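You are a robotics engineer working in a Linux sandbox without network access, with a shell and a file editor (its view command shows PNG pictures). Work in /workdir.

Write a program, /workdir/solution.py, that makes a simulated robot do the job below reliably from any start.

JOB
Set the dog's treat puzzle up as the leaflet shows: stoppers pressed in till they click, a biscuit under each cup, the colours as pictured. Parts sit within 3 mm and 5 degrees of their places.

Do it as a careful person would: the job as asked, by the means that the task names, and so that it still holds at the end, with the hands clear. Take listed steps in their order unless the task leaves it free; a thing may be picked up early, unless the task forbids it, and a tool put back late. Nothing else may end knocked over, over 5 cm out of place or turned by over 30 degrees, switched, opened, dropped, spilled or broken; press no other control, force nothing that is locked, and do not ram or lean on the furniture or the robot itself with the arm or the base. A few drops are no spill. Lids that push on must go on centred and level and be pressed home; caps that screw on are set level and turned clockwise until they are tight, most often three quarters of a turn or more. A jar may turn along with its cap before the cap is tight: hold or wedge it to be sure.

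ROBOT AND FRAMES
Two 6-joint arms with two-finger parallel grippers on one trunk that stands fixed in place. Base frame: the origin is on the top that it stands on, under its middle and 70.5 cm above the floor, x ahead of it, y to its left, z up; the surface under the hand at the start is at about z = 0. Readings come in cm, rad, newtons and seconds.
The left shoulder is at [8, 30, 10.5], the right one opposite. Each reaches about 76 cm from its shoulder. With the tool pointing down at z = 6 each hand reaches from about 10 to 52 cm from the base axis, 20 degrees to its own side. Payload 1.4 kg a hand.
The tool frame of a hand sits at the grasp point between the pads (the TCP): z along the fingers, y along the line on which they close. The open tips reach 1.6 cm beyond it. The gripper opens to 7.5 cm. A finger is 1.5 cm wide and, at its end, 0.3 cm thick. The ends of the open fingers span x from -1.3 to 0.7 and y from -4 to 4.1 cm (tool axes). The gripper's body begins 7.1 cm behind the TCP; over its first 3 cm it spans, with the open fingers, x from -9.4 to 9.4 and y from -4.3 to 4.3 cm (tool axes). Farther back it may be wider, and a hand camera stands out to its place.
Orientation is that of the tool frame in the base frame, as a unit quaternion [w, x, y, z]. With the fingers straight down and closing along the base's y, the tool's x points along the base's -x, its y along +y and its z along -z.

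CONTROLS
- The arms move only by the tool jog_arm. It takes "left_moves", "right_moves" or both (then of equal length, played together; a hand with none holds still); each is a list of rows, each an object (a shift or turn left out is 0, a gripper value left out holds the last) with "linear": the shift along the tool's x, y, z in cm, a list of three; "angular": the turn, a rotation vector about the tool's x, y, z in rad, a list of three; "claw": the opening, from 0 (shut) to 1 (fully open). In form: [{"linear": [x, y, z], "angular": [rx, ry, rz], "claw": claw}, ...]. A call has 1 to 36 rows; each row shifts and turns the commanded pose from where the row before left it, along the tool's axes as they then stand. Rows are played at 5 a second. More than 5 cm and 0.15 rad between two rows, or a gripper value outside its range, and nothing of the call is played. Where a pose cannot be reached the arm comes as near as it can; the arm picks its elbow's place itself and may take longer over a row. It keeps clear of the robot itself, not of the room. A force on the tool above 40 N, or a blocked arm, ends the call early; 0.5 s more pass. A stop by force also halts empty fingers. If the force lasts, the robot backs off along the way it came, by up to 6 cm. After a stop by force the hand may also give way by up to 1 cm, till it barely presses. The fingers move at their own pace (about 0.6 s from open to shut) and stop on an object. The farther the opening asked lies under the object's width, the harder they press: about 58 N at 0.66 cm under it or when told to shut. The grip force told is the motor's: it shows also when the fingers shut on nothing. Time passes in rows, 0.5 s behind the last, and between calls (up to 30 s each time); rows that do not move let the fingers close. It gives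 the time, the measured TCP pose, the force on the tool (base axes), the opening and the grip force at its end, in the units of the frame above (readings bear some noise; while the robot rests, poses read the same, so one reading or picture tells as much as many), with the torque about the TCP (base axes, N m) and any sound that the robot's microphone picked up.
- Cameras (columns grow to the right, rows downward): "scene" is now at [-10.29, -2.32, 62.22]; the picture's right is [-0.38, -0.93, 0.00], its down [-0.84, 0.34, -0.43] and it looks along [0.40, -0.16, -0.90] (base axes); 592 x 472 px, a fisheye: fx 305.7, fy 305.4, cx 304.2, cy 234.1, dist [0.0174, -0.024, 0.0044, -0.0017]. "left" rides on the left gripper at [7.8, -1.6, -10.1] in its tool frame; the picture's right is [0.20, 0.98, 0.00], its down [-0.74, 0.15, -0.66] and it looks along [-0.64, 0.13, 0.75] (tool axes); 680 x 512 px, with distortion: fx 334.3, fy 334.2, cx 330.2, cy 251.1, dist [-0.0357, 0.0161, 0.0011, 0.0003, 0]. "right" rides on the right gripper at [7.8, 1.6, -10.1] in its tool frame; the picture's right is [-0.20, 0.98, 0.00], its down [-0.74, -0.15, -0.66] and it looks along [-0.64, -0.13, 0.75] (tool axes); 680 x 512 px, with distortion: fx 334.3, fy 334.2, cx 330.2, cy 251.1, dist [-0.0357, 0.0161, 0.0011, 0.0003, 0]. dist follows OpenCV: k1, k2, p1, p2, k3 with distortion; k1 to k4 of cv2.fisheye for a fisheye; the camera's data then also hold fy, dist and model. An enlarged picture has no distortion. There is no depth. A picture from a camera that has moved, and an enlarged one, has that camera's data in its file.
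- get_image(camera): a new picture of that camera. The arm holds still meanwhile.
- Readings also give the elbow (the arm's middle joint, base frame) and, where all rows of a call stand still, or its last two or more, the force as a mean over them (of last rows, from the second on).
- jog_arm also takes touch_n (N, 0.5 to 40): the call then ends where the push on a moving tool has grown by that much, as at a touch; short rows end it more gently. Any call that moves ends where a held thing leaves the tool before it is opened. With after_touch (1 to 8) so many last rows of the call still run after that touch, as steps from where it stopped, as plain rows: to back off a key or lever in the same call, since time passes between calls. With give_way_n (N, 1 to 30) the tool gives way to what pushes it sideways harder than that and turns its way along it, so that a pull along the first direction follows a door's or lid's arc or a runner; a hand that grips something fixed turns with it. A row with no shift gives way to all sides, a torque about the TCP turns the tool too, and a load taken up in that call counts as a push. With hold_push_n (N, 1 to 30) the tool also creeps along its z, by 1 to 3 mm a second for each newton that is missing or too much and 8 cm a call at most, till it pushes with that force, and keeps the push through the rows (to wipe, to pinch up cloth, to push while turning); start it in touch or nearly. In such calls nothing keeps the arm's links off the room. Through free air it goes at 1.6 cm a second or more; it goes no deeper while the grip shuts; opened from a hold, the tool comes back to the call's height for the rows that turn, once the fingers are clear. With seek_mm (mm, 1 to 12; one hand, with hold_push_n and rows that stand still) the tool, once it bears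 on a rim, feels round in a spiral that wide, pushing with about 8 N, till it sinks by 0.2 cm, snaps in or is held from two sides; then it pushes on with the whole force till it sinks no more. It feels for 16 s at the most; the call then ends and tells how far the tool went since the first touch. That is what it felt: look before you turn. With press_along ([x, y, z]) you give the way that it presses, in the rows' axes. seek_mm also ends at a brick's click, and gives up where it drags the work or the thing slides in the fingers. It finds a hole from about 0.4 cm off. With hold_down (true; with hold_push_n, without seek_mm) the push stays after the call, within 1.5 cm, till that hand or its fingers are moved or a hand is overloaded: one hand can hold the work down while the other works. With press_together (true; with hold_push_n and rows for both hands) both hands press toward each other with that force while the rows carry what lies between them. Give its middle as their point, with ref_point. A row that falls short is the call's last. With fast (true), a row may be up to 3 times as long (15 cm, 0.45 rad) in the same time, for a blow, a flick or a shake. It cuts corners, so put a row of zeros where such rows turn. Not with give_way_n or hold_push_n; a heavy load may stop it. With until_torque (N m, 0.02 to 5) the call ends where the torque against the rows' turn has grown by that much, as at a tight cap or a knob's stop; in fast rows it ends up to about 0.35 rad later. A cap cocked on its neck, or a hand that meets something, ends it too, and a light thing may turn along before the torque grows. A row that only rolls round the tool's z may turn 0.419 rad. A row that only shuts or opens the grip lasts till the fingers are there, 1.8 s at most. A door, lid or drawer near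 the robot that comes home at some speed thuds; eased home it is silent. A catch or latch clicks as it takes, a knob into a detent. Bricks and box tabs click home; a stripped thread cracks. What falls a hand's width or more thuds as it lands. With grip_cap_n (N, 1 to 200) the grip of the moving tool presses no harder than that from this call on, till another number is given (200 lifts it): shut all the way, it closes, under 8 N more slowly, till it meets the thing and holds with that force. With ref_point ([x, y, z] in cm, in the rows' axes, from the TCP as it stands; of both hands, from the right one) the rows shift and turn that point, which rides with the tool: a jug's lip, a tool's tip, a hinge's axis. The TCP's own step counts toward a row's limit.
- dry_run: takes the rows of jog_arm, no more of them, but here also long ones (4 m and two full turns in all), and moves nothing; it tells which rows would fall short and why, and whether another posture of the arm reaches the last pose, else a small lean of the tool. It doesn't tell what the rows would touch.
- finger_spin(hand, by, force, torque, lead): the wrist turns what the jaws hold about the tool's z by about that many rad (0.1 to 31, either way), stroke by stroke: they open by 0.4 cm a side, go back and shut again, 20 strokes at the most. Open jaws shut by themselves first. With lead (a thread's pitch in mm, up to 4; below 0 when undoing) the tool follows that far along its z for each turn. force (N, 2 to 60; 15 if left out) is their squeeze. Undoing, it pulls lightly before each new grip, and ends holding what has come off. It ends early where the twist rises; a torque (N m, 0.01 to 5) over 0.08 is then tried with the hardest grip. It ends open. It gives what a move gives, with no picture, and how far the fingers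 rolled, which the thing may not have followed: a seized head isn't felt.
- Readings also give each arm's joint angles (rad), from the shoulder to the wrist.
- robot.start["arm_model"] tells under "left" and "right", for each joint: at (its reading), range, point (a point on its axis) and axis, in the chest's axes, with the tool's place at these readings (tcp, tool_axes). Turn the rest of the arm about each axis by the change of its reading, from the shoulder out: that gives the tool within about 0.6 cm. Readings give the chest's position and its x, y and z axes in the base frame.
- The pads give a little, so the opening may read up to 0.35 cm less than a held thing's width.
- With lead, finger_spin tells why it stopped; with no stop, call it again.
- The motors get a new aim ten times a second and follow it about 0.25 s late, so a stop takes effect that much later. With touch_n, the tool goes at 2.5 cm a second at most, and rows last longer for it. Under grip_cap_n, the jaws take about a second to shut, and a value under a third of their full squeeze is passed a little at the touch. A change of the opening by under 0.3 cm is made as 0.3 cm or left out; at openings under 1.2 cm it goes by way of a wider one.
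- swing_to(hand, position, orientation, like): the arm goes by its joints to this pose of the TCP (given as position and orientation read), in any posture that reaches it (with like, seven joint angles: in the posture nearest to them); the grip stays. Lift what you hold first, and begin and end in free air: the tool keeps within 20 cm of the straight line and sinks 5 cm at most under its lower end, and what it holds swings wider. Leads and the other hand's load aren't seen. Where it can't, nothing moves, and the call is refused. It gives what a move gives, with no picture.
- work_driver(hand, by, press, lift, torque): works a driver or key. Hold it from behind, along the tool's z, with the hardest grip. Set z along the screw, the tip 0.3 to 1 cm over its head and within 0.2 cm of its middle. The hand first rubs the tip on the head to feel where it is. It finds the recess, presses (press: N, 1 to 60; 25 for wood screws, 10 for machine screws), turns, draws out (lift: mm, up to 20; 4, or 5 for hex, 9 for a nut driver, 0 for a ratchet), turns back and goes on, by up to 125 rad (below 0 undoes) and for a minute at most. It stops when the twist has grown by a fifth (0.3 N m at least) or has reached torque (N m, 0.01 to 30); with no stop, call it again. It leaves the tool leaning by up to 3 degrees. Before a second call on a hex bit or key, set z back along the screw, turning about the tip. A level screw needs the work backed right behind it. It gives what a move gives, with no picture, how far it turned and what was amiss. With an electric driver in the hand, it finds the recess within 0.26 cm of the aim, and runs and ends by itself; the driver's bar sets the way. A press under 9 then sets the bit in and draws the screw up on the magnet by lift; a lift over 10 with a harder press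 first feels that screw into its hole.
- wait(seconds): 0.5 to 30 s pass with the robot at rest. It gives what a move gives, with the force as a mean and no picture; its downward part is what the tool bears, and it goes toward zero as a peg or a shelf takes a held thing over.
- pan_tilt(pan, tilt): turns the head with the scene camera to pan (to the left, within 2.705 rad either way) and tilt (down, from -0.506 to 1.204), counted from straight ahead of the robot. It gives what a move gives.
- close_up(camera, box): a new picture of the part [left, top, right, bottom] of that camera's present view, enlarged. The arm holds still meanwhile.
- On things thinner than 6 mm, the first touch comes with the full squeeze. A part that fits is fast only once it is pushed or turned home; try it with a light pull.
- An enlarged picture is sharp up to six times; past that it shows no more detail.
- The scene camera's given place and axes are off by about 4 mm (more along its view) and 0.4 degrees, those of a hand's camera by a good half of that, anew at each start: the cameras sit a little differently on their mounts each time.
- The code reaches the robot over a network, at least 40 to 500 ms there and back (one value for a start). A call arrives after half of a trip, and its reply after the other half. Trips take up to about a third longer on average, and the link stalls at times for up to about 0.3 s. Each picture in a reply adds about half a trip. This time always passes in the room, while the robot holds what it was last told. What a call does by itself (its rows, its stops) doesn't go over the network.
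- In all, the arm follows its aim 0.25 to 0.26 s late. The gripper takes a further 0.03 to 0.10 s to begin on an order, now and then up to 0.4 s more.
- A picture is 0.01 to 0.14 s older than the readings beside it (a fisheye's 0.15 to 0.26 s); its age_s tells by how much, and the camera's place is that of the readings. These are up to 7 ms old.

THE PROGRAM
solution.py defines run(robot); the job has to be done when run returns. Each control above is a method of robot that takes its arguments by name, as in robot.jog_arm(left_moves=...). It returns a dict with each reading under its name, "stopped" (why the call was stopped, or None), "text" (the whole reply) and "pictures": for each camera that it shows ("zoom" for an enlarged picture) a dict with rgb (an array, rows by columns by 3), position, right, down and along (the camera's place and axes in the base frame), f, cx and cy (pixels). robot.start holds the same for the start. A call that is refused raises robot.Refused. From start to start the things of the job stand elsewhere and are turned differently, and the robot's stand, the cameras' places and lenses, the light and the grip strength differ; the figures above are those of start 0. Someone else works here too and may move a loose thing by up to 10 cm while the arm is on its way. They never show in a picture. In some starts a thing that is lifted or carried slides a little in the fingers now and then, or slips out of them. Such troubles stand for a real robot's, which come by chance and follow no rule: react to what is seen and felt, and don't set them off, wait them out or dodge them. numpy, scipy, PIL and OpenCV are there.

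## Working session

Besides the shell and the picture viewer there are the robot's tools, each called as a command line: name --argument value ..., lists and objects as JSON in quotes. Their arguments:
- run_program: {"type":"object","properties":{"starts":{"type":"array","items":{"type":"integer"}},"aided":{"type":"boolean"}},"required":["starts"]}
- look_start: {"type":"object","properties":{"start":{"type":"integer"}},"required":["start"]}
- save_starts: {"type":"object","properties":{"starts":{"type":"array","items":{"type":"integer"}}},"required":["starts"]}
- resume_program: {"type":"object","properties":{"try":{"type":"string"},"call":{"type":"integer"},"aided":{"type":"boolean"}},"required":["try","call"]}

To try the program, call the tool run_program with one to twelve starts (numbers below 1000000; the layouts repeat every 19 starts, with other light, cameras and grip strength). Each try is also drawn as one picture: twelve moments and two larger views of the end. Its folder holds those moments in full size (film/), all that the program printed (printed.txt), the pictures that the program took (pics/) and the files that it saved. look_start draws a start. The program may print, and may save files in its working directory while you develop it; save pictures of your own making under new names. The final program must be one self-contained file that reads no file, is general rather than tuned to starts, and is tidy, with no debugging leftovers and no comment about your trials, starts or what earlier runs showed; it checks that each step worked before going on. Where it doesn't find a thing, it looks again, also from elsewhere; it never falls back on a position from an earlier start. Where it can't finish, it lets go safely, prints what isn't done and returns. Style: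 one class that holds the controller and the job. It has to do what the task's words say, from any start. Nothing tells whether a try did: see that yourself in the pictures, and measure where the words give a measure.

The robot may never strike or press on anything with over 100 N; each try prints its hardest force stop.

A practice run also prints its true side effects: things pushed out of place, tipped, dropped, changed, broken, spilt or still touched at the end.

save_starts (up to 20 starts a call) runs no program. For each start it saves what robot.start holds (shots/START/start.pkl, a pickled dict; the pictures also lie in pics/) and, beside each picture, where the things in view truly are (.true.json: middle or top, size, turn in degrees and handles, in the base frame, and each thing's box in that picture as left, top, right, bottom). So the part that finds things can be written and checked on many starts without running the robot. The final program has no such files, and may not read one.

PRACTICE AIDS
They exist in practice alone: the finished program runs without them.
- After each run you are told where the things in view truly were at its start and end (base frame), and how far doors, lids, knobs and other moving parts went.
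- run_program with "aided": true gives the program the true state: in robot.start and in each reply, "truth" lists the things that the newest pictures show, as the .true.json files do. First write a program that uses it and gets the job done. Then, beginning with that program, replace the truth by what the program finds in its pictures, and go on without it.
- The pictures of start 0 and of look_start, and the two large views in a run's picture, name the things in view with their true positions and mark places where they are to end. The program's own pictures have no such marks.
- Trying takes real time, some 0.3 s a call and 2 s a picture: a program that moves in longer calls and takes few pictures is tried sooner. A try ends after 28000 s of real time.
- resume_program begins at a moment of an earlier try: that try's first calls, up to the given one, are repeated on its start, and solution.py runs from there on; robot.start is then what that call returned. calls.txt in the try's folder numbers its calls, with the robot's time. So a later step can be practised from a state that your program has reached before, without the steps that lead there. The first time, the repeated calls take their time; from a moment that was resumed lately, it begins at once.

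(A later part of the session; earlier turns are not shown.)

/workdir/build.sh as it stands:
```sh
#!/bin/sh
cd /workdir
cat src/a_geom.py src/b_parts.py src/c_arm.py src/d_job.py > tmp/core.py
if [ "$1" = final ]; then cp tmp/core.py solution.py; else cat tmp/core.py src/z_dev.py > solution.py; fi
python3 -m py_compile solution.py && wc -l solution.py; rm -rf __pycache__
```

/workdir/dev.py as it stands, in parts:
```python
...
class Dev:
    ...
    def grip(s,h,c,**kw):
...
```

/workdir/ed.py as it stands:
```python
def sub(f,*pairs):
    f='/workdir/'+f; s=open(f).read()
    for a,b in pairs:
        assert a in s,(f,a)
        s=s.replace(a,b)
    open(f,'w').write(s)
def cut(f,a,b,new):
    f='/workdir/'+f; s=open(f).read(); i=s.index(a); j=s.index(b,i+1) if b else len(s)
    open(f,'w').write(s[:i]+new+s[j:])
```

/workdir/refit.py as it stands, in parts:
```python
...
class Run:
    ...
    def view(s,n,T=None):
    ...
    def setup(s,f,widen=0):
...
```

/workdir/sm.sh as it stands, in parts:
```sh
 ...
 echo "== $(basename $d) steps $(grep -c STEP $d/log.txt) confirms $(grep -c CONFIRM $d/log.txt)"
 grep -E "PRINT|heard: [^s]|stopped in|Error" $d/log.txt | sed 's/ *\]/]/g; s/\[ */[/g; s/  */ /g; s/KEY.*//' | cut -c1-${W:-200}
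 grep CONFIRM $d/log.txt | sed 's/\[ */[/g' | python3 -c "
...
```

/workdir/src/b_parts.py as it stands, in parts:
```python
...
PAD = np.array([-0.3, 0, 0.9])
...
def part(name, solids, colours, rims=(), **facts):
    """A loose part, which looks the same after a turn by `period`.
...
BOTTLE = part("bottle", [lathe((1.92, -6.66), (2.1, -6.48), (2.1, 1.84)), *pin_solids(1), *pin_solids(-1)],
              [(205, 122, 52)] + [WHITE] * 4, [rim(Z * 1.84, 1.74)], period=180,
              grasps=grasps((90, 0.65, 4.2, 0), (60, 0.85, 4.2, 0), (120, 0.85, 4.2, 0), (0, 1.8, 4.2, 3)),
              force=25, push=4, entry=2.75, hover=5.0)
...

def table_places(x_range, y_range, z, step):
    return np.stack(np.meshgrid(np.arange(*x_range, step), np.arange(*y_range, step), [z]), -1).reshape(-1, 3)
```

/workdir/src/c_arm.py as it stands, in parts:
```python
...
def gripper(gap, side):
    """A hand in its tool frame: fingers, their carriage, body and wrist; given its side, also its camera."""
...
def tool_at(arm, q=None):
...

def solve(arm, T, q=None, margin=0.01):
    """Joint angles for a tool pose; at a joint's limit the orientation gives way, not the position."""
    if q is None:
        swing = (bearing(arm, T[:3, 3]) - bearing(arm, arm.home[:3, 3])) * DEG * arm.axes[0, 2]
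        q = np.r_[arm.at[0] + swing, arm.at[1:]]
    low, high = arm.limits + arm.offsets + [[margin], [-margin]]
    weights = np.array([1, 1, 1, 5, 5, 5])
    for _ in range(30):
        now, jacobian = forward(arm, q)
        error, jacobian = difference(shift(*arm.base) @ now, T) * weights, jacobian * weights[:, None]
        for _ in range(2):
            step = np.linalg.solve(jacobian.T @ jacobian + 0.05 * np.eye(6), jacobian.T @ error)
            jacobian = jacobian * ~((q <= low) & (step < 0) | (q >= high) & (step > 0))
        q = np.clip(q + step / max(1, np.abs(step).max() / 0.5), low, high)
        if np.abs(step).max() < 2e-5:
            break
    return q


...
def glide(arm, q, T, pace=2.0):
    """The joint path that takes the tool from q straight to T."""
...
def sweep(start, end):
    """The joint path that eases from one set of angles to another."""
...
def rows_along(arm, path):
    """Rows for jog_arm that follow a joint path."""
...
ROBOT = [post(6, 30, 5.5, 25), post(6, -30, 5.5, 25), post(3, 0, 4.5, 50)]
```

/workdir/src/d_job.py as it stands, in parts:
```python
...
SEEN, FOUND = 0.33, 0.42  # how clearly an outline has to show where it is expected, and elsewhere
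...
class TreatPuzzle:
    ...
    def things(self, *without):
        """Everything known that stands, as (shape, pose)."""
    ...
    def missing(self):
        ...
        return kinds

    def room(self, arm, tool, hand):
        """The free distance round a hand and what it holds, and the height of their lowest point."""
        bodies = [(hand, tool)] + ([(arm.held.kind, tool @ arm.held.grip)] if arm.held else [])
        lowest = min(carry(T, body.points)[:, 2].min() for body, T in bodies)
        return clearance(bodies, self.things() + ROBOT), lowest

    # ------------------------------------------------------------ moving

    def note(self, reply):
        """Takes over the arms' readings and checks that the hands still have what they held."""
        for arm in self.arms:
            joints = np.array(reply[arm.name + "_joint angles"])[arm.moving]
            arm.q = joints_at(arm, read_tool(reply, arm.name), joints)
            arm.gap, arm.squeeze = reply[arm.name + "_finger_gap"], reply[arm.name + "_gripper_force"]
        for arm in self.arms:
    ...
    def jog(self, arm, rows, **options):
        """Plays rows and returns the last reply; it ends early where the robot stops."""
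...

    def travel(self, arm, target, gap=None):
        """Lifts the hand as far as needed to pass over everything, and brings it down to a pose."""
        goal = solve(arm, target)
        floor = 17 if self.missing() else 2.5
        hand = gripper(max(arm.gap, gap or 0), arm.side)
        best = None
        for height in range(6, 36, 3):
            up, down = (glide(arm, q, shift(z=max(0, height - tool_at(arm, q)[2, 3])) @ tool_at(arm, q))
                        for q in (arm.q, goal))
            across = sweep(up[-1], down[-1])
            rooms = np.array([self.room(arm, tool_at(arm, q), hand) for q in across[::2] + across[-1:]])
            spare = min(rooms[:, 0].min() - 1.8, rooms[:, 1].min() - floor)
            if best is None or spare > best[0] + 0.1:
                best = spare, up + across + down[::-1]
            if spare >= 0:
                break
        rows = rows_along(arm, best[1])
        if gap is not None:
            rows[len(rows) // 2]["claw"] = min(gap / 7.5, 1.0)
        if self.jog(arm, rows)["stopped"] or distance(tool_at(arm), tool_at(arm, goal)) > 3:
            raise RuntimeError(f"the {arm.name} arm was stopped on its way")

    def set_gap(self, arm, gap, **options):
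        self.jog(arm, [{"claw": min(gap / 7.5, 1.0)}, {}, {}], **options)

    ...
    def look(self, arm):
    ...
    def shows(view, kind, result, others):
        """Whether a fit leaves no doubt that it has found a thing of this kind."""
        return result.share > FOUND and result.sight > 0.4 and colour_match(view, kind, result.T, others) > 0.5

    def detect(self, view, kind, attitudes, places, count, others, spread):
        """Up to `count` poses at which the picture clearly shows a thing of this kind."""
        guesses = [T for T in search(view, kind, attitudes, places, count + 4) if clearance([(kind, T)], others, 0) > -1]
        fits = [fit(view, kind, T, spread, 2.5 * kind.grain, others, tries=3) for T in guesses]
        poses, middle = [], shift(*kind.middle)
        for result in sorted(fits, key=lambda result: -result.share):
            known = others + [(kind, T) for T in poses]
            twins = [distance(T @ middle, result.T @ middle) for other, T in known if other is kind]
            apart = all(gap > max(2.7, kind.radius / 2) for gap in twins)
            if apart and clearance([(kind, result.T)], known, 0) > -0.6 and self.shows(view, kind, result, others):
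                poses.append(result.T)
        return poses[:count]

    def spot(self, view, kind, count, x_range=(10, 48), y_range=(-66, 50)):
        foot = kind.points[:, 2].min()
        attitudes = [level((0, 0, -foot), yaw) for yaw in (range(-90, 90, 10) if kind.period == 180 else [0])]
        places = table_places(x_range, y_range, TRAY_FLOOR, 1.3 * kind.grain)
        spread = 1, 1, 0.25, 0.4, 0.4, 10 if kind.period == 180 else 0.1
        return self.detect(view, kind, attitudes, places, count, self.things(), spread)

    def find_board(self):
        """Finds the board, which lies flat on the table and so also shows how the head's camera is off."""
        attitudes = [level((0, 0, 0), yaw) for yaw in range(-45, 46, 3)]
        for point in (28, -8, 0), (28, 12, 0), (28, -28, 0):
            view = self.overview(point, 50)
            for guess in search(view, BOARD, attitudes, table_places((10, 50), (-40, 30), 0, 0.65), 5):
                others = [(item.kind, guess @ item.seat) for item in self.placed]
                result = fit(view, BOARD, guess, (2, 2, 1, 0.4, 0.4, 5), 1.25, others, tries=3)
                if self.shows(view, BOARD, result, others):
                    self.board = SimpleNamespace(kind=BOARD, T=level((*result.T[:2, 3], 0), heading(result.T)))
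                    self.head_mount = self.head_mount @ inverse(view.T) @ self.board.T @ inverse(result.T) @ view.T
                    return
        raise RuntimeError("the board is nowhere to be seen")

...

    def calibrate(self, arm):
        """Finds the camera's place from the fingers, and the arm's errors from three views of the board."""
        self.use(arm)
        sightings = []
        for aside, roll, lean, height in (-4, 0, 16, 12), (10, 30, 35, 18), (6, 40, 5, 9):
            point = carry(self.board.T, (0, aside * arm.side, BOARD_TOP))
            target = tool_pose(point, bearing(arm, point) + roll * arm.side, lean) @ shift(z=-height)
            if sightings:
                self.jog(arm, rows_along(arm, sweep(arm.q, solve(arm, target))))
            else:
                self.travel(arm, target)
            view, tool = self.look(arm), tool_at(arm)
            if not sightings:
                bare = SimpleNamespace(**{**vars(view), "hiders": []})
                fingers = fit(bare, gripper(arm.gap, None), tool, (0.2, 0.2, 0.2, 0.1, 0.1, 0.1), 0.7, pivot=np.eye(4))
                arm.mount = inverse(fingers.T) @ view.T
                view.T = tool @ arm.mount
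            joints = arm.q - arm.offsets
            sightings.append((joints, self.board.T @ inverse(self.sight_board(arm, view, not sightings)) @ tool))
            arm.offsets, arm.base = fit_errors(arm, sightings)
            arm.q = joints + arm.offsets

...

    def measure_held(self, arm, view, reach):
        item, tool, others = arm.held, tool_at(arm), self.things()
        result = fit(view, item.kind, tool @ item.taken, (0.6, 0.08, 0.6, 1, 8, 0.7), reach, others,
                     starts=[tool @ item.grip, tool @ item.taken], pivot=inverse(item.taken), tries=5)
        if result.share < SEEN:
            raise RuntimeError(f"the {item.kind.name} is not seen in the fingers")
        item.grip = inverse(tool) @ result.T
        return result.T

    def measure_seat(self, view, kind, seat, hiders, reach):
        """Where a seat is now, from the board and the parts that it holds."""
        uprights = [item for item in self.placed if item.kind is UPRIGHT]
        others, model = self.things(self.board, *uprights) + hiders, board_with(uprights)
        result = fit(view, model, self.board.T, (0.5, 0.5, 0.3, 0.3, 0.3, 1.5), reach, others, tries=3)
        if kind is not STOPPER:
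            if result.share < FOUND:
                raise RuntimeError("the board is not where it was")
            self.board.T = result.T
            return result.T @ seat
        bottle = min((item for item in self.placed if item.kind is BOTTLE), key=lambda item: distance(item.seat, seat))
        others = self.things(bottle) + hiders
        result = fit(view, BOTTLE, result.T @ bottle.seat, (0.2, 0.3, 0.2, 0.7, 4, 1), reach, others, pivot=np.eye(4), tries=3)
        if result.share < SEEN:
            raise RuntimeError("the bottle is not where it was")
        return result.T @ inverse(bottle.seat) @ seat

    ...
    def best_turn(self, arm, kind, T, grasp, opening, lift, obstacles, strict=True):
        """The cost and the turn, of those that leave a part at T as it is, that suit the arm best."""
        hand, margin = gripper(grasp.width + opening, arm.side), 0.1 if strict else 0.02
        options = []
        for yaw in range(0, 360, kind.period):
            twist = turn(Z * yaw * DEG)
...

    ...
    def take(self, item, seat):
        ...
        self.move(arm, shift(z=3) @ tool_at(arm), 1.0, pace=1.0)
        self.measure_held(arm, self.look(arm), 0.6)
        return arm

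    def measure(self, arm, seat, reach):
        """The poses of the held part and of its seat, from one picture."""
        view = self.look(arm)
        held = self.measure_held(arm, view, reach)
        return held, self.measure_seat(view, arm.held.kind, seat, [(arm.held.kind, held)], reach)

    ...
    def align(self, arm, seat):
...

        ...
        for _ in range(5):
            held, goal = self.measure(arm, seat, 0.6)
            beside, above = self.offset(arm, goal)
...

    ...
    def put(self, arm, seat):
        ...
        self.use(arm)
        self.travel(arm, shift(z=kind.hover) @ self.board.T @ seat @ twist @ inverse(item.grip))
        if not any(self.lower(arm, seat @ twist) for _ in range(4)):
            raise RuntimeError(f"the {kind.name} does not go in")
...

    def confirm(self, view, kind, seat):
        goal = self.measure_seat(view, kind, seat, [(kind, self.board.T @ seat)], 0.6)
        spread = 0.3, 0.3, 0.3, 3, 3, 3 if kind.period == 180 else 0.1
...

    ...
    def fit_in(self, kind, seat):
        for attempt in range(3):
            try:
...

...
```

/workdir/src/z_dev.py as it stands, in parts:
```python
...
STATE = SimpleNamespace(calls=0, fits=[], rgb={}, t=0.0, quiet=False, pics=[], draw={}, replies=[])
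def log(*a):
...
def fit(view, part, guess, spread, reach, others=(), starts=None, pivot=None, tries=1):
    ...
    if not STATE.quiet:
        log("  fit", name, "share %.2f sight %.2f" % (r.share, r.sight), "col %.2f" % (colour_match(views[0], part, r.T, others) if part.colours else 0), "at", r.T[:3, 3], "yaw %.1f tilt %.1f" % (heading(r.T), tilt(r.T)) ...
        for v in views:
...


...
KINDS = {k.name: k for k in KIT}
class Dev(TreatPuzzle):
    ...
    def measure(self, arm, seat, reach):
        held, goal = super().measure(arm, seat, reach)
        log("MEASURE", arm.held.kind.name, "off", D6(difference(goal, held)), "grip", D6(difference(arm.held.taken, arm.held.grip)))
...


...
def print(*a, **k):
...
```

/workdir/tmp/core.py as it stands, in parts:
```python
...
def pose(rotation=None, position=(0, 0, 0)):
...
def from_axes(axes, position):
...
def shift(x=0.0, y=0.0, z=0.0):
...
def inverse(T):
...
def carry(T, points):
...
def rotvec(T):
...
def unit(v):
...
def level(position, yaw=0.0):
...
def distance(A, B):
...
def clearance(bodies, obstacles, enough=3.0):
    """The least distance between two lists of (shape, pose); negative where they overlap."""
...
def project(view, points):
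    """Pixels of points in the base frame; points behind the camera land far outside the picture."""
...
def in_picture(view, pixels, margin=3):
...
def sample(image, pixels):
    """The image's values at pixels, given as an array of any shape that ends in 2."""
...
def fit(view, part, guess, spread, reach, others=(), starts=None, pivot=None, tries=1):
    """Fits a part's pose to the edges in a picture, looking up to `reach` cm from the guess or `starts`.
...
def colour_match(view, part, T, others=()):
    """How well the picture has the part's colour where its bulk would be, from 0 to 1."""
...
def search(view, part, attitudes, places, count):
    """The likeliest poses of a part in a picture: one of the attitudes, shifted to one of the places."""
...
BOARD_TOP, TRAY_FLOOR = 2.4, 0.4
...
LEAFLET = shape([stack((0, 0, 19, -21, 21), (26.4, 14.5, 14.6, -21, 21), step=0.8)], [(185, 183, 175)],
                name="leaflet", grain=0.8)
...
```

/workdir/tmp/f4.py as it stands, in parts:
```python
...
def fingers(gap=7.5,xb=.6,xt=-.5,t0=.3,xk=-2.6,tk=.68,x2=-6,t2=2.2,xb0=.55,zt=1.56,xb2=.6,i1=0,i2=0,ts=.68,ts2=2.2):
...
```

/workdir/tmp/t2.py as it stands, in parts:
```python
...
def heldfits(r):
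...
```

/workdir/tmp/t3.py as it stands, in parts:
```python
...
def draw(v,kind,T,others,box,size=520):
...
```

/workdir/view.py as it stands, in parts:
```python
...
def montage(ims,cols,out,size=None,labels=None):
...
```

View /workdir/tmp/a.png

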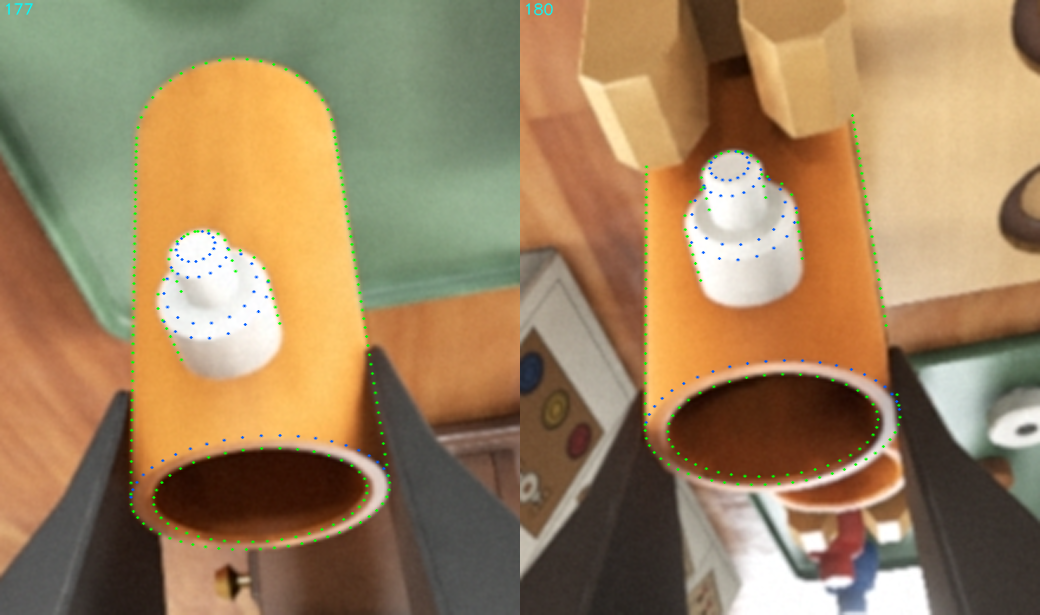

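```bash
cd /workdir && python3 - <<'E'
from ed import *
sub('src/b_parts.py',('''def table_places(''','''def pads_on(kind, grip):
    """In a held part's frame: the point between the pads, with y across them and z along the part."""
    tool = inverse(grip)
    across = unit(tool[:3, 1] * [1, 1, 0])
    return from_axes([np.cross(across, Z), across, Z], carry(tool, PAD))


def slack(kind, grip):
    """How far a held part can slide before it leaves the fingers."""
    return kind.points[:, 2].max() - pads_on(kind, grip)[2, 3]


def fit_held(view, kind, tool, grips, others, spread):
    """Fits a held part, which can only shift and turn as the pads let it, from the first of the grips."""
    spread = *spread, 8 if kind is BOTTLE else 0.7
    return fit(view, kind, tool @ grips[0], spread, 0.6, others, [tool @ grip for grip in grips], pads_on(kind, grips[0]), 4)


def table_places('''))
E
./build.sh; cat > tmp/t4.py <<'E'
import sys,time; sys.path.insert(0,'/workdir'); sys.path.insert(0,'/workdir/tmp')
from t2 import *
for name in sys.argv[1:]:
    r=Run(name); t=time.time(); rows=[]
    for f in heldfits(r):
        v,others=r.setup(f); kind=KINDS[f['part']]
        taken=C.inverse(f['pivot']); tool=f['guess']@f['pivot']; grip=C.inverse(tool)@f['starts'][0]
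        a=C.fit_held(v,kind,tool,[taken,grip],others,(0.6,0.08,0.6,1,8))
        ws=[C.fit_held(v,kind,tool,[grip@C.level((0,0,-d),roll) for roll in ((0,-7,7) if kind is C.BOTTLE else (0,))],others,(0.6,0.12,0.6,2,10)) for d in np.arange(0.5,C.slack(kind,grip)+0.5,0.6)]
        b=max(ws,key=lambda w:w.score)
        D=C.inverse(a.T)@b.T; E=C.inverse(f['T'])@a.T
        if b.score>a.score+0.01 and np.linalg.norm(D[:3,3])>0.15 or np.linalg.norm(E[:3,3])>0.2 or a.share<0.38:
            print(name,f['views'][0][0],kind.name,'old %.2f narrow %.2f/%.2f'%(f['share'],a.share,a.score),E[:3,3],'wide %.2f/%.2f'%(b.share,b.score),D[:3,3],np.degrees(C.rotvec(D)).round(1))
    print(name,len(heldfits(r)),'%.0fs'%(time.time()-t))
E
(python3 tmp/t4.py 042_start6 042_start7 042_start8 042_start9 > tmp/o1.txt & python3 tmp/t4.py 042_start10 042_start11 041_start4 > tmp/o2.txt; wait); cat tmp/o1.txt tmp/o2.txt | sed 's/  */ /g'
```

```text
1463 solution.py
042_start6 180 bottle old 0.31 narrow 0.30/0.27 [-0. -0. -0.01] wide 0.50/0.48 [-0.01 -0.05 -0.81] [ 1. -0.2 -4. ]
042_start6 190 bottle old 0.31 narrow 0.31/0.27 [-0. -0. -0.01] wide 0.50/0.48 [ 0.03 0.09 -0.49] [-1.7 0.4 -4.4]
042_start6 200 bottle old 0.28 narrow 0.29/0.26 [ 0.01 0.04 -0.24] wide 0.50/0.47 [ 0.01 0.05 -0.88] [-0.5 0.3 -3.4]
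042_start6 20 50s
042_start7 42 61s
042_start8 83 upright old 0.31 narrow 0.36/0.36 [-0.44 0.09 -0.25] wide 0.40/0.43 [ 0.21 -0.05 -3.76] [-0.2 -0.9 0.2]
042_start8 98 upright old 0.32 narrow 0.32/0.35 [-0.19 0.04 -0.2 ] wide 0.42/0.50 [ 0.71 -0.12 -3.85] [-0.7 -3.5 0.5]
042_start8 6 15s
042_start9 42 56s
042_start10 40 55s
042_start11 42 55s
041_start4 198 stopper old 0.46 narrow 0.44/0.44 [ 0.12 0.18 -0.11] wide 0.44/0.44 [ 0. 0. -0.] [ 0. 0. -0.]
041_start4 45 62s
```

```bash
cd /workdir && cat > tmp/t5.py <<'E'
import sys,time; sys.path.insert(0,'/workdir'); sys.path.insert(0,'/workdir/tmp')
from t3 import *
r=Run('042_start8'); ims=[]
for n in (83,98):
    f=[f for f in heldfits(r) if f['views'][0][0]==n][0]
    v,others=r.setup(f); kind=KINDS[f['part']]
    tool=f['guess']@f['pivot']; grip=C.inverse(tool)@f['starts'][0]
    ws=[C.fit_held(v,kind,tool,[grip@C.level((x,0,-d))],others,(0.6,0.12,0.6,2,10)) for d in np.arange(3,4.7,0.3) for x in (-0.5,0,0.5)]
    seen=[]
    for w in sorted(ws,key=lambda w:-w.score):
        if all(C.distance(w.T,s.T)>0.1 for s in seen):
            seen.append(w); D=C.inverse(tool@grip)@w.T
            print(n,'%.2f %.2f'%(w.share,w.score),D[:3,3],np.degrees(C.rotvec(D)).round(1))
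            if len(seen)<3: ims.append(draw(v,kind,w.T,others,(260,0,400,280),300))
            if len(seen)>5: break
montage(ims,4,'/workdir/tmp/a.png',600,[0,1,2,3])
E
python3 tmp/t5.py
```

```text
83 0.44 0.49 [ 0.48 -0.04 -3.75] [-0.2 -3.3  0.3]
83 0.40 0.43 [ 0.13  0.03 -3.87] [ 0.2 -1.5 -0.2]
83 0.38 0.41 [ 0.28  0.   -4.14] [ 0.1 -1.9  0.1]
83 0.37 0.41 [ 0.31 -0.03 -3.23] [-0.1 -2.2  0.3]
83 0.36 0.39 [ 0.08 -0.   -2.82] [ 0.  -1.1  0.1]
83 0.34 0.39 [ 0.85 -0.08 -4.96] [-0.4 -4.8  0.4]
98 0.42 0.50 [ 0.46 -0.09 -4.02] [-0.4 -3.2  0.7]
98 0.41 0.49 [ 0.26 -0.07 -4.01] [-0.3 -2.5  0.5]
98 0.35 0.42 [ 0.16 -0.05 -3.01] [-0.2 -1.9  0.5]
98 0.34 0.40 [-0.12 -0.02 -3.12] [-0.  -0.2  0.3]
```

View /workdir/tmp/a.png

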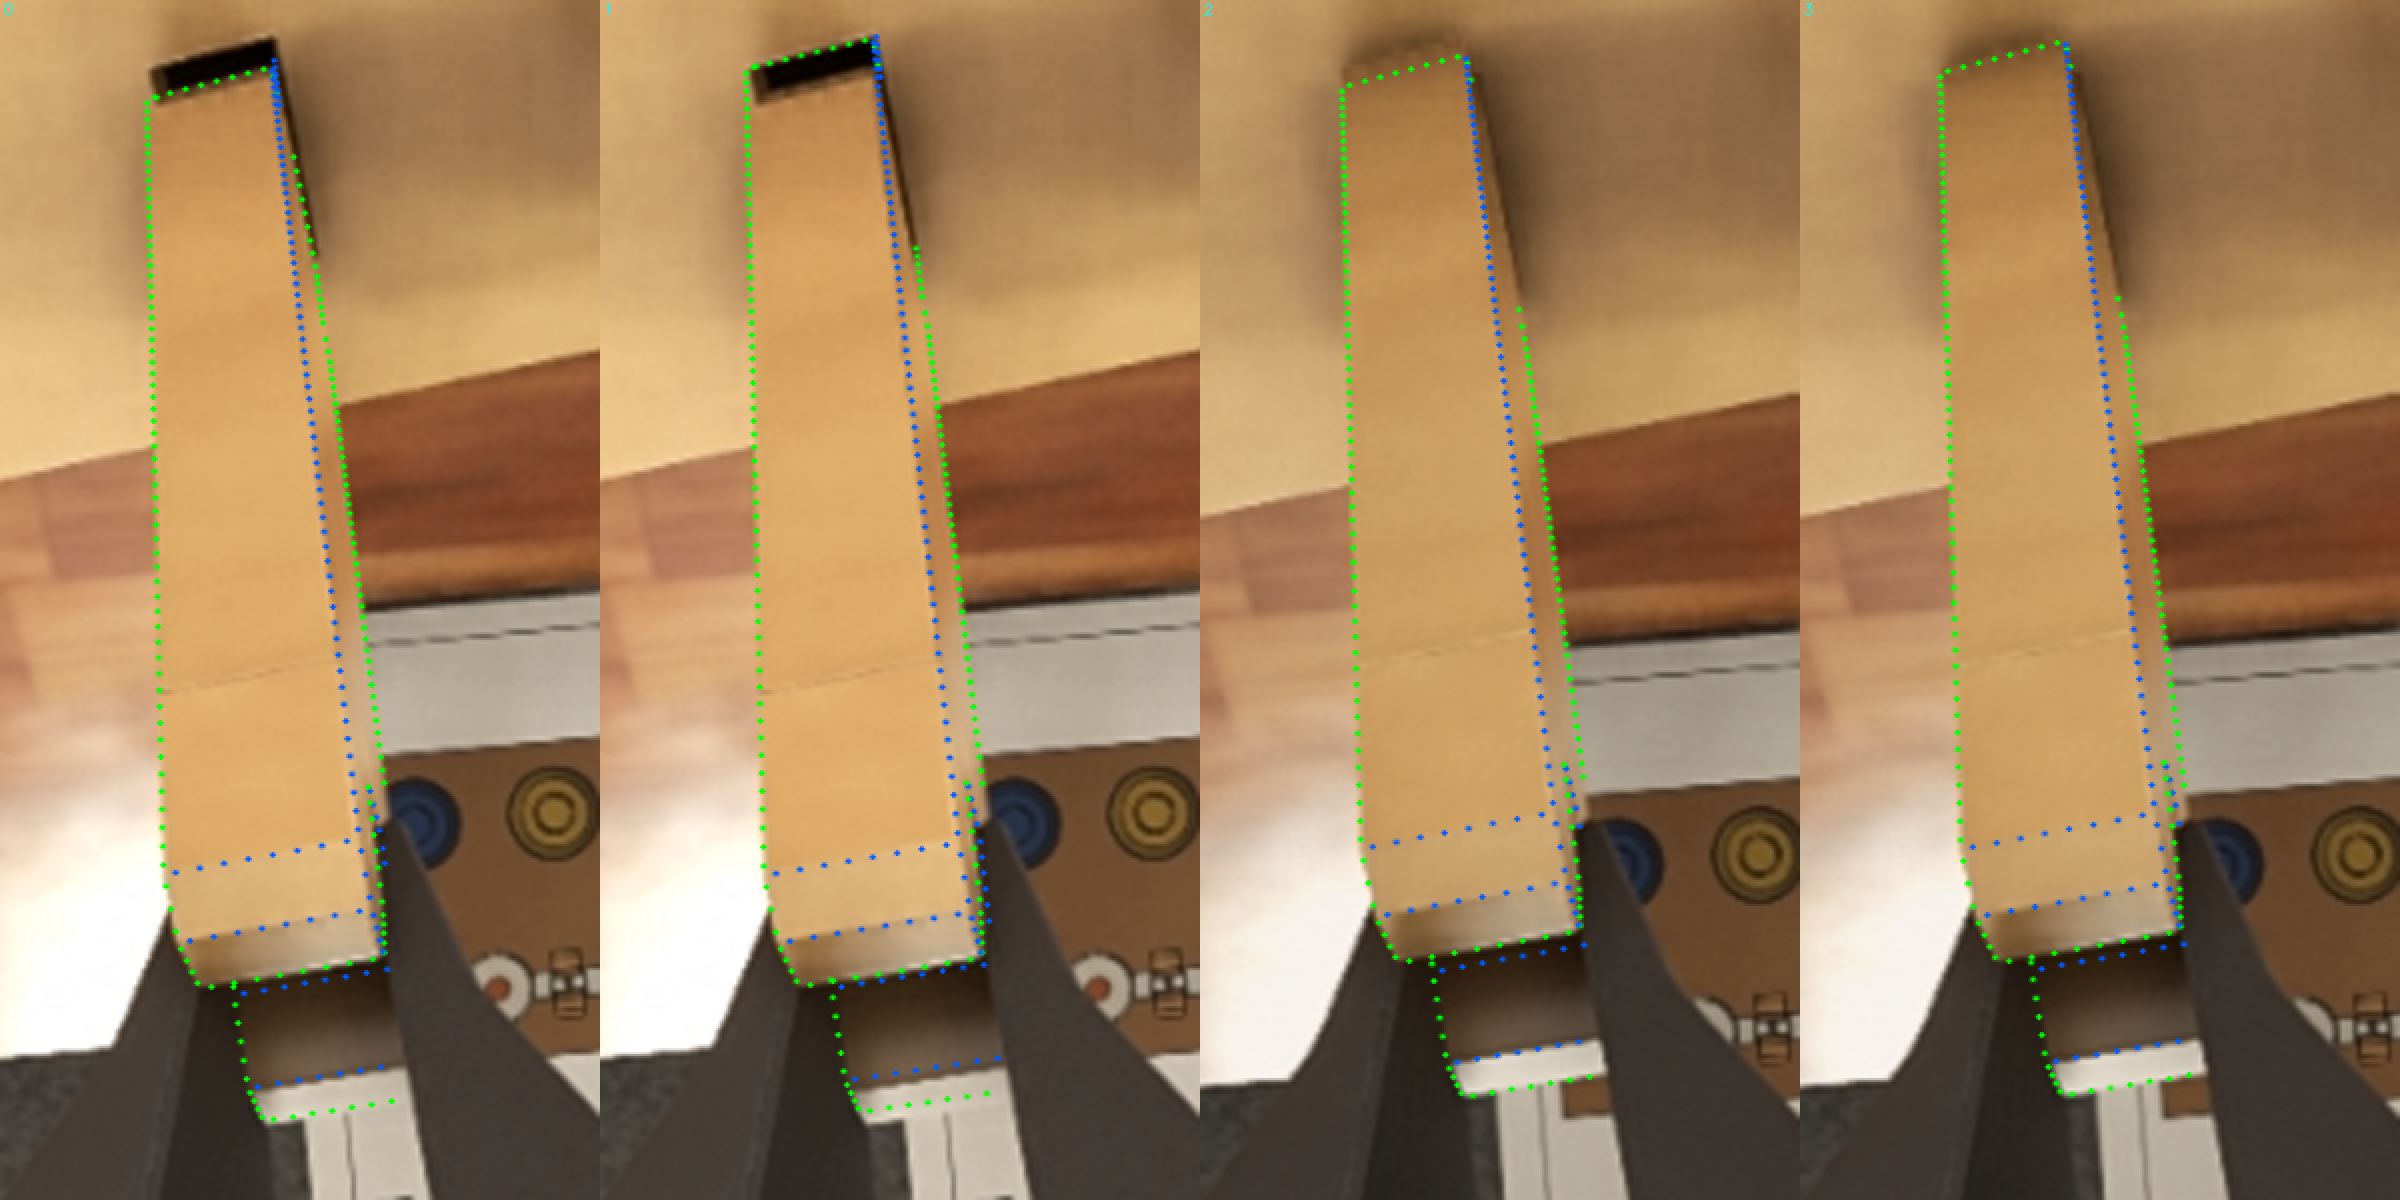

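```bash
cd /workdir && python3 - <<'E'
from ed import *
cut('src/b_parts.py','def pads_on(','def table_places(','''def pads_on(grip):
    """In a held part's frame: the point between the pads, with y across them and z along the part."""
    tool = inverse(grip)
    across = unit(tool[:3, 1] * [1, 1, 0])
    return from_axes([np.cross(across, Z), across, Z], carry(tool, PAD))


def slack(item):
    """How far a held part can slide before it leaves the fingers."""
    return item.kind.points[:, 2].max() - pads_on(item.grip)[2, 3]


def fit_held(view, kind, tool, grips, others, loose=False):
    """Fits a held part, which can only shift and turn as the pads let it, from each of the grips."""
    spread = (0.6, 0.12, 0.6, 2, 10) if loose else (0.6, 0.08, 0.6, 1, 8)
    return fit(view, kind, tool @ grips[0], (*spread, 8 if kind is BOTTLE else 0.7), 0.6, others,
               starts=[tool @ grip for grip in grips], pivot=pads_on(grips[0]), tries=4)


''')
cut('src/d_job.py','    def measure_held(','    def measure_seat(','''    def measure_held(self, arm, view):
        """Measures how a part sits in the fingers, and looks along it whether it has slid."""
        item, kind, tool, others = arm.held, arm.held.kind, tool_at(arm), self.things()
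        result = fit_held(view, kind, tool, [item.taken, item.grip], others)
        rolls = (0, -7, 7) if kind is BOTTLE else (0,)
        slid = max((fit_held(view, kind, tool, [item.grip @ level(-Z * depth, roll) for roll in rolls], others, True)
                    for depth in np.arange(0.5, max(slack(item), 0.1) + 0.5, 0.6)), key=lambda other: other.score)
        if slid.score > result.score + 0.05:
            grips = [inverse(tool) @ slid.T @ shift(x, 0, z) for x in (0, -0.4, 0.4) for z in (0, -0.3, 0.3)]
            result = fit_held(view, kind, tool, grips, others, True)
            item.taken = inverse(tool) @ result.T
        if result.share < SEEN:
            raise RuntimeError(f"the {kind.name} is not seen in the fingers")
        item.grip = inverse(tool) @ result.T
        return result.T

''')
cut('src/d_job.py','    def room(','    # ------------------------------------------------------------ moving','''    def room(self, arm, tool, hand):
        """The free distance round a hand and what it holds, even if that slides, and their lowest height."""
        bodies = [(hand, tool)]
        if arm.held:
            bodies += [(arm.held.kind, shift(z=-depth) @ tool @ arm.held.grip) for depth in {0, max(0, slack(arm.held) - 1)}]
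        lowest = min(carry(T, body.points)[:, 2].min() for body, T in bodies)
        return clearance(bodies, self.things() + ROBOT), lowest

''')
cut('src/d_job.py','    def travel(','    def set_gap(','''    def route(self, arm, goal, hand):
        """The joint paths up, across and down to a goal, as low as passes safely over everything."""
        floor = 2.5 if arm.held and not self.missing() else 17
        best = -np.inf, None
        for height in range(6, 36, 3):
            up, down = (glide(arm, q, shift(z=max(0, height - tool_at(arm, q)[2, 3])) @ tool_at(arm, q))
                        for q in (arm.q, goal))
            across = sweep(up[-1], down[-1])
            rooms = np.array([self.room(arm, tool_at(arm, q), hand) for q in across[::2] + across[-1:]])
            spare = min(rooms[:, 0].min() - 1.8, rooms[:, 1].min() - floor)
            if spare > best[0] + 0.1:
                best = spare, (up, across, down[::-1])
            if spare >= 0:
                break
        return best[1]

    def travel(self, arm, target, gap=None, descend=True):
        """Lifts the hand, takes it across and brings it down to a pose."""
        goal = solve(arm, target)
        for _ in range(3):
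            up, across, down = self.route(arm, goal, gripper(max(arm.gap, gap or 0), arm.side))
            path = up + across + (down if descend else [])
            rows = rows_along(arm, path)
            if gap is not None:
                rows[len(rows) // 2]["claw"] = min(gap / 7.5, 1.0)
            reply = self.jog(arm, rows)
            if not reply["stopped"] and distance(tool_at(arm), tool_at(arm, path[-1])) < 3:
                return
            if "out of reach" not in reply["text"]:
                break
        raise RuntimeError(f"the {arm.name} arm was stopped on its way")

''')
sub('src/d_job.py',
('self.measure_held(arm, self.look(arm), 0.6)','self.measure_held(arm, self.look(arm))'),
('''    def measure(self, arm, seat, reach):''','''    def measure(self, arm, seat):'''),
('''        held = self.measure_held(arm, view, reach)
        return held, self.measure_seat(view, arm.held.kind, seat, [(arm.held.kind, held)], reach)''','''        held = self.measure_held(arm, view)
        return held, self.measure_seat(view, arm.held.kind, seat, [(arm.held.kind, held)])'''),
('def measure_seat(self, view, kind, seat, hiders, reach):','def measure_seat(self, view, kind, seat, hiders):'),
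('(0.5, 0.5, 0.3, 0.3, 0.3, 1.5), reach,','(0.5, 0.5, 0.3, 0.3, 0.3, 1.5), 0.6,'),
('(0.2, 0.3, 0.2, 0.7, 4, 1), reach,','(0.2, 0.3, 0.2, 0.7, 4, 1), 0.6,'),
('self.measure(arm, seat, 0.6)','self.measure(arm, seat)'),
('[(kind, self.board.T @ seat)], 0.6)','[(kind, self.board.T @ seat)])'),
('''        self.travel(arm, shift(z=kind.hover) @ self.board.T @ seat @ twist @ inverse(item.grip))
''','''        above = shift(z=kind.hover) @ self.board.T @ seat @ twist
        self.travel(arm, above @ inverse(item.grip), descend=False)
        self.measure_held(arm, self.look(arm))
        self.travel(arm, above @ inverse(item.grip))
'''),
('0.1 if strict else 0.02','0.1 if strict else 0.04'),
('for attempt in range(3):','for attempt in range(5):'),
('return result.share > FOUND and result.sight > 0.4 and colour_match(view, kind, result.T, others) > 0.5','''clear = result.share > FOUND and result.sight > 0.4
        return clear and colour_match(view, kind, result.T, others) > 0.5'''),
('''        poses, middle = [], shift(*kind.middle)
        for result in sorted(fits, key=lambda result: -result.share):''','''        fits = [result for result in fits if in_picture(view, project(view, carry(result.T, kind.points))).mean() > 0.85]
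        poses, middle = [], shift(*kind.middle)
        for result in sorted(fits, key=lambda result: -result.share):'''),
)
sub('src/c_arm.py',('q=None, margin=0.01','q=None, margin=0.03'))
sub('src/z_dev.py',('def measure(self, arm, seat, reach):','def measure(self, arm, seat):'),('super().measure(arm, seat, reach)','super().measure(arm, seat)'),
('''    def calibrate(self, arm):''','''    def measure_held(self, arm, view):
        STATE.quiet, taken = True, arm.held.taken
        try:
            T = super().measure_held(arm, view)
        finally:
            STATE.quiet = False
        fit_held(view, arm.held.kind, tool_at(arm), [arm.held.grip], self.things())
        if arm.held.taken is not taken:
            D = inverse(taken) @ arm.held.taken
            log("SLID", arm.held.kind.name, D[:3, 3], np.degrees(rotvec(D)))
        return T

    def calibrate(self, arm):'''),
('''        log("  fit", name''','''        if r.share > 0.3 or pivot is not None or tries == 5: log("  fit", name'''))
E
sed -i 's/PRINT|heard/PRINT|SLID|heard/' sm.sh; ./build.sh; grep -n "LEAFLET" src/d_job.py | head
```

```text
1500 solution.py
219:            for T in self.detect(view, LEAFLET, attitudes, places, 1, [], (2, 2, 0.3, 0.3, 0.3, 5)):
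220:                self.leaflet = SimpleNamespace(kind=LEAFLET, T=T)
```

```bash
cd /workdir && cat > tmp/t6.py <<'E'
import sys; sys.path.insert(0,'/workdir')
from refit import *
for name in ['041_start4','042_start6','042_start7','042_start8','042_start9','042_start10','042_start11']:
    r=Run(name); out=[]
    for f in r.fits:
        if f['part'] in KINDS and f['part']!='board' and f['pivot'] is None and f['tries']==3 and f['share']>0.42:
            v=r.view(f['views'][0][0],f['views'][0][1]); k=KINDS[f['part']]
            fr=C.in_picture(v,C.project(v,C.carry(f['T'],k.points))).mean()
            if fr<0.97: out.append((f['views'][0][0],f['part'],round(f['share'],2),round(fr,2)))
    print(name,out)
E
python3 tmp/t6.py | sed 's/np.float64//g'
```

```text
041_start4 [(14, 'bottle', (0.84), (0.59)), (36, 'upright', (0.6), (0.93)), (36, 'upright', (0.54), (0.85)), (38, 'upright', (0.5), (0.86)), (43, 'biscuit', (0.65), (0.95)), (43, 'biscuit', (0.55), (0.9))]
042_start6 [(8, 'leaflet', (0.56), (0.87)), (10, 'upright', (0.53), (0.6)), (52, 'upright', (0.91), (0.92))]
042_start7 [(8, 'leaflet', (0.52), (0.92)), (14, 'upright', (0.47), (0.83)), (14, 'upright', (0.68), (0.6)), (35, 'bottle', (0.69), (0.94))]
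042_start8 [(8, 'leaflet', (0.57), (0.84))]
042_start9 [(14, 'upright', (0.73), (0.71)), (14, 'upright', (0.69), (0.73))]
042_start10 [(8, 'leaflet', (0.48), (0.96)), (14, 'bottle', (0.86), (0.54))]
042_start11 [(14, 'bottle', (0.75), (0.58))]
```

```bash
cd /workdir && python3 - <<'E'
from ed import *
cut('src/d_job.py','    def detect(','    def find_board(','''    def detect(self, view, kind, attitudes, places, count, others, spread):
        """Fits of separate things of this kind that the picture shows, the clearest first."""
        guesses = [T for T in search(view, kind, attitudes, places, count) if clearance([(kind, T)], others, 0) > -1]
        fits = [fit(view, kind, T, spread, 2.5 * kind.grain, others, tries=3) for T in guesses]
        found, middle = [], shift(*kind.middle)
        for result in sorted(fits, key=lambda result: -result.share):
            known = others + [(kind, other.T) for other in found]
            twins = [distance(T @ middle, result.T @ middle) for other, T in known if other is kind]
            apart = all(gap > max(2.7, kind.radius / 2) for gap in twins)
            if apart and clearance([(kind, result.T)], known, 0) > -0.6 and self.shows(view, kind, result, others):
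                found.append(result)
        return found

    def spot(self, view, kind, count, x_range=(10, 48), y_range=(-66, 50)):
        """Up to `count` poses of loose parts; the less of one is in sight, the more clearly it has to show."""
        foot = kind.points[:, 2].min()
        attitudes = [level((0, 0, -foot), yaw) for yaw in (range(-90, 90, 10) if kind.period == 180 else [0])]
        places = table_places(x_range, y_range, TRAY_FLOOR, 1.3 * kind.grain)
        spread = 1, 1, 0.25, 0.4, 0.4, 10 if kind.period == 180 else 0.1
        found = self.detect(view, kind, attitudes, places, count + 4, self.things(), spread)
        return [result.T for result in found if result.share > FOUND + 0.4 * (1 - result.sight)][:count]

''')
sub('src/d_job.py',('''            for T in self.detect(view, LEAFLET, attitudes, places, 1, [], (2, 2, 0.3, 0.3, 0.3, 5)):
                self.leaflet = SimpleNamespace(kind=LEAFLET, T=T)
                colours = np.median(sample(view.smooth, project(view, carry(T, pictured))), axis=2)''','''            for result in self.detect(view, LEAFLET, attitudes, places, 5, [], (2, 2, 0.3, 0.3, 0.3, 5)):
                self.leaflet = SimpleNamespace(kind=LEAFLET, T=result.T)
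                colours = np.median(sample(view.smooth, project(view, carry(result.T, pictured))), axis=2)'''))
E
./build.sh
```

```text
1501 solution.py
```

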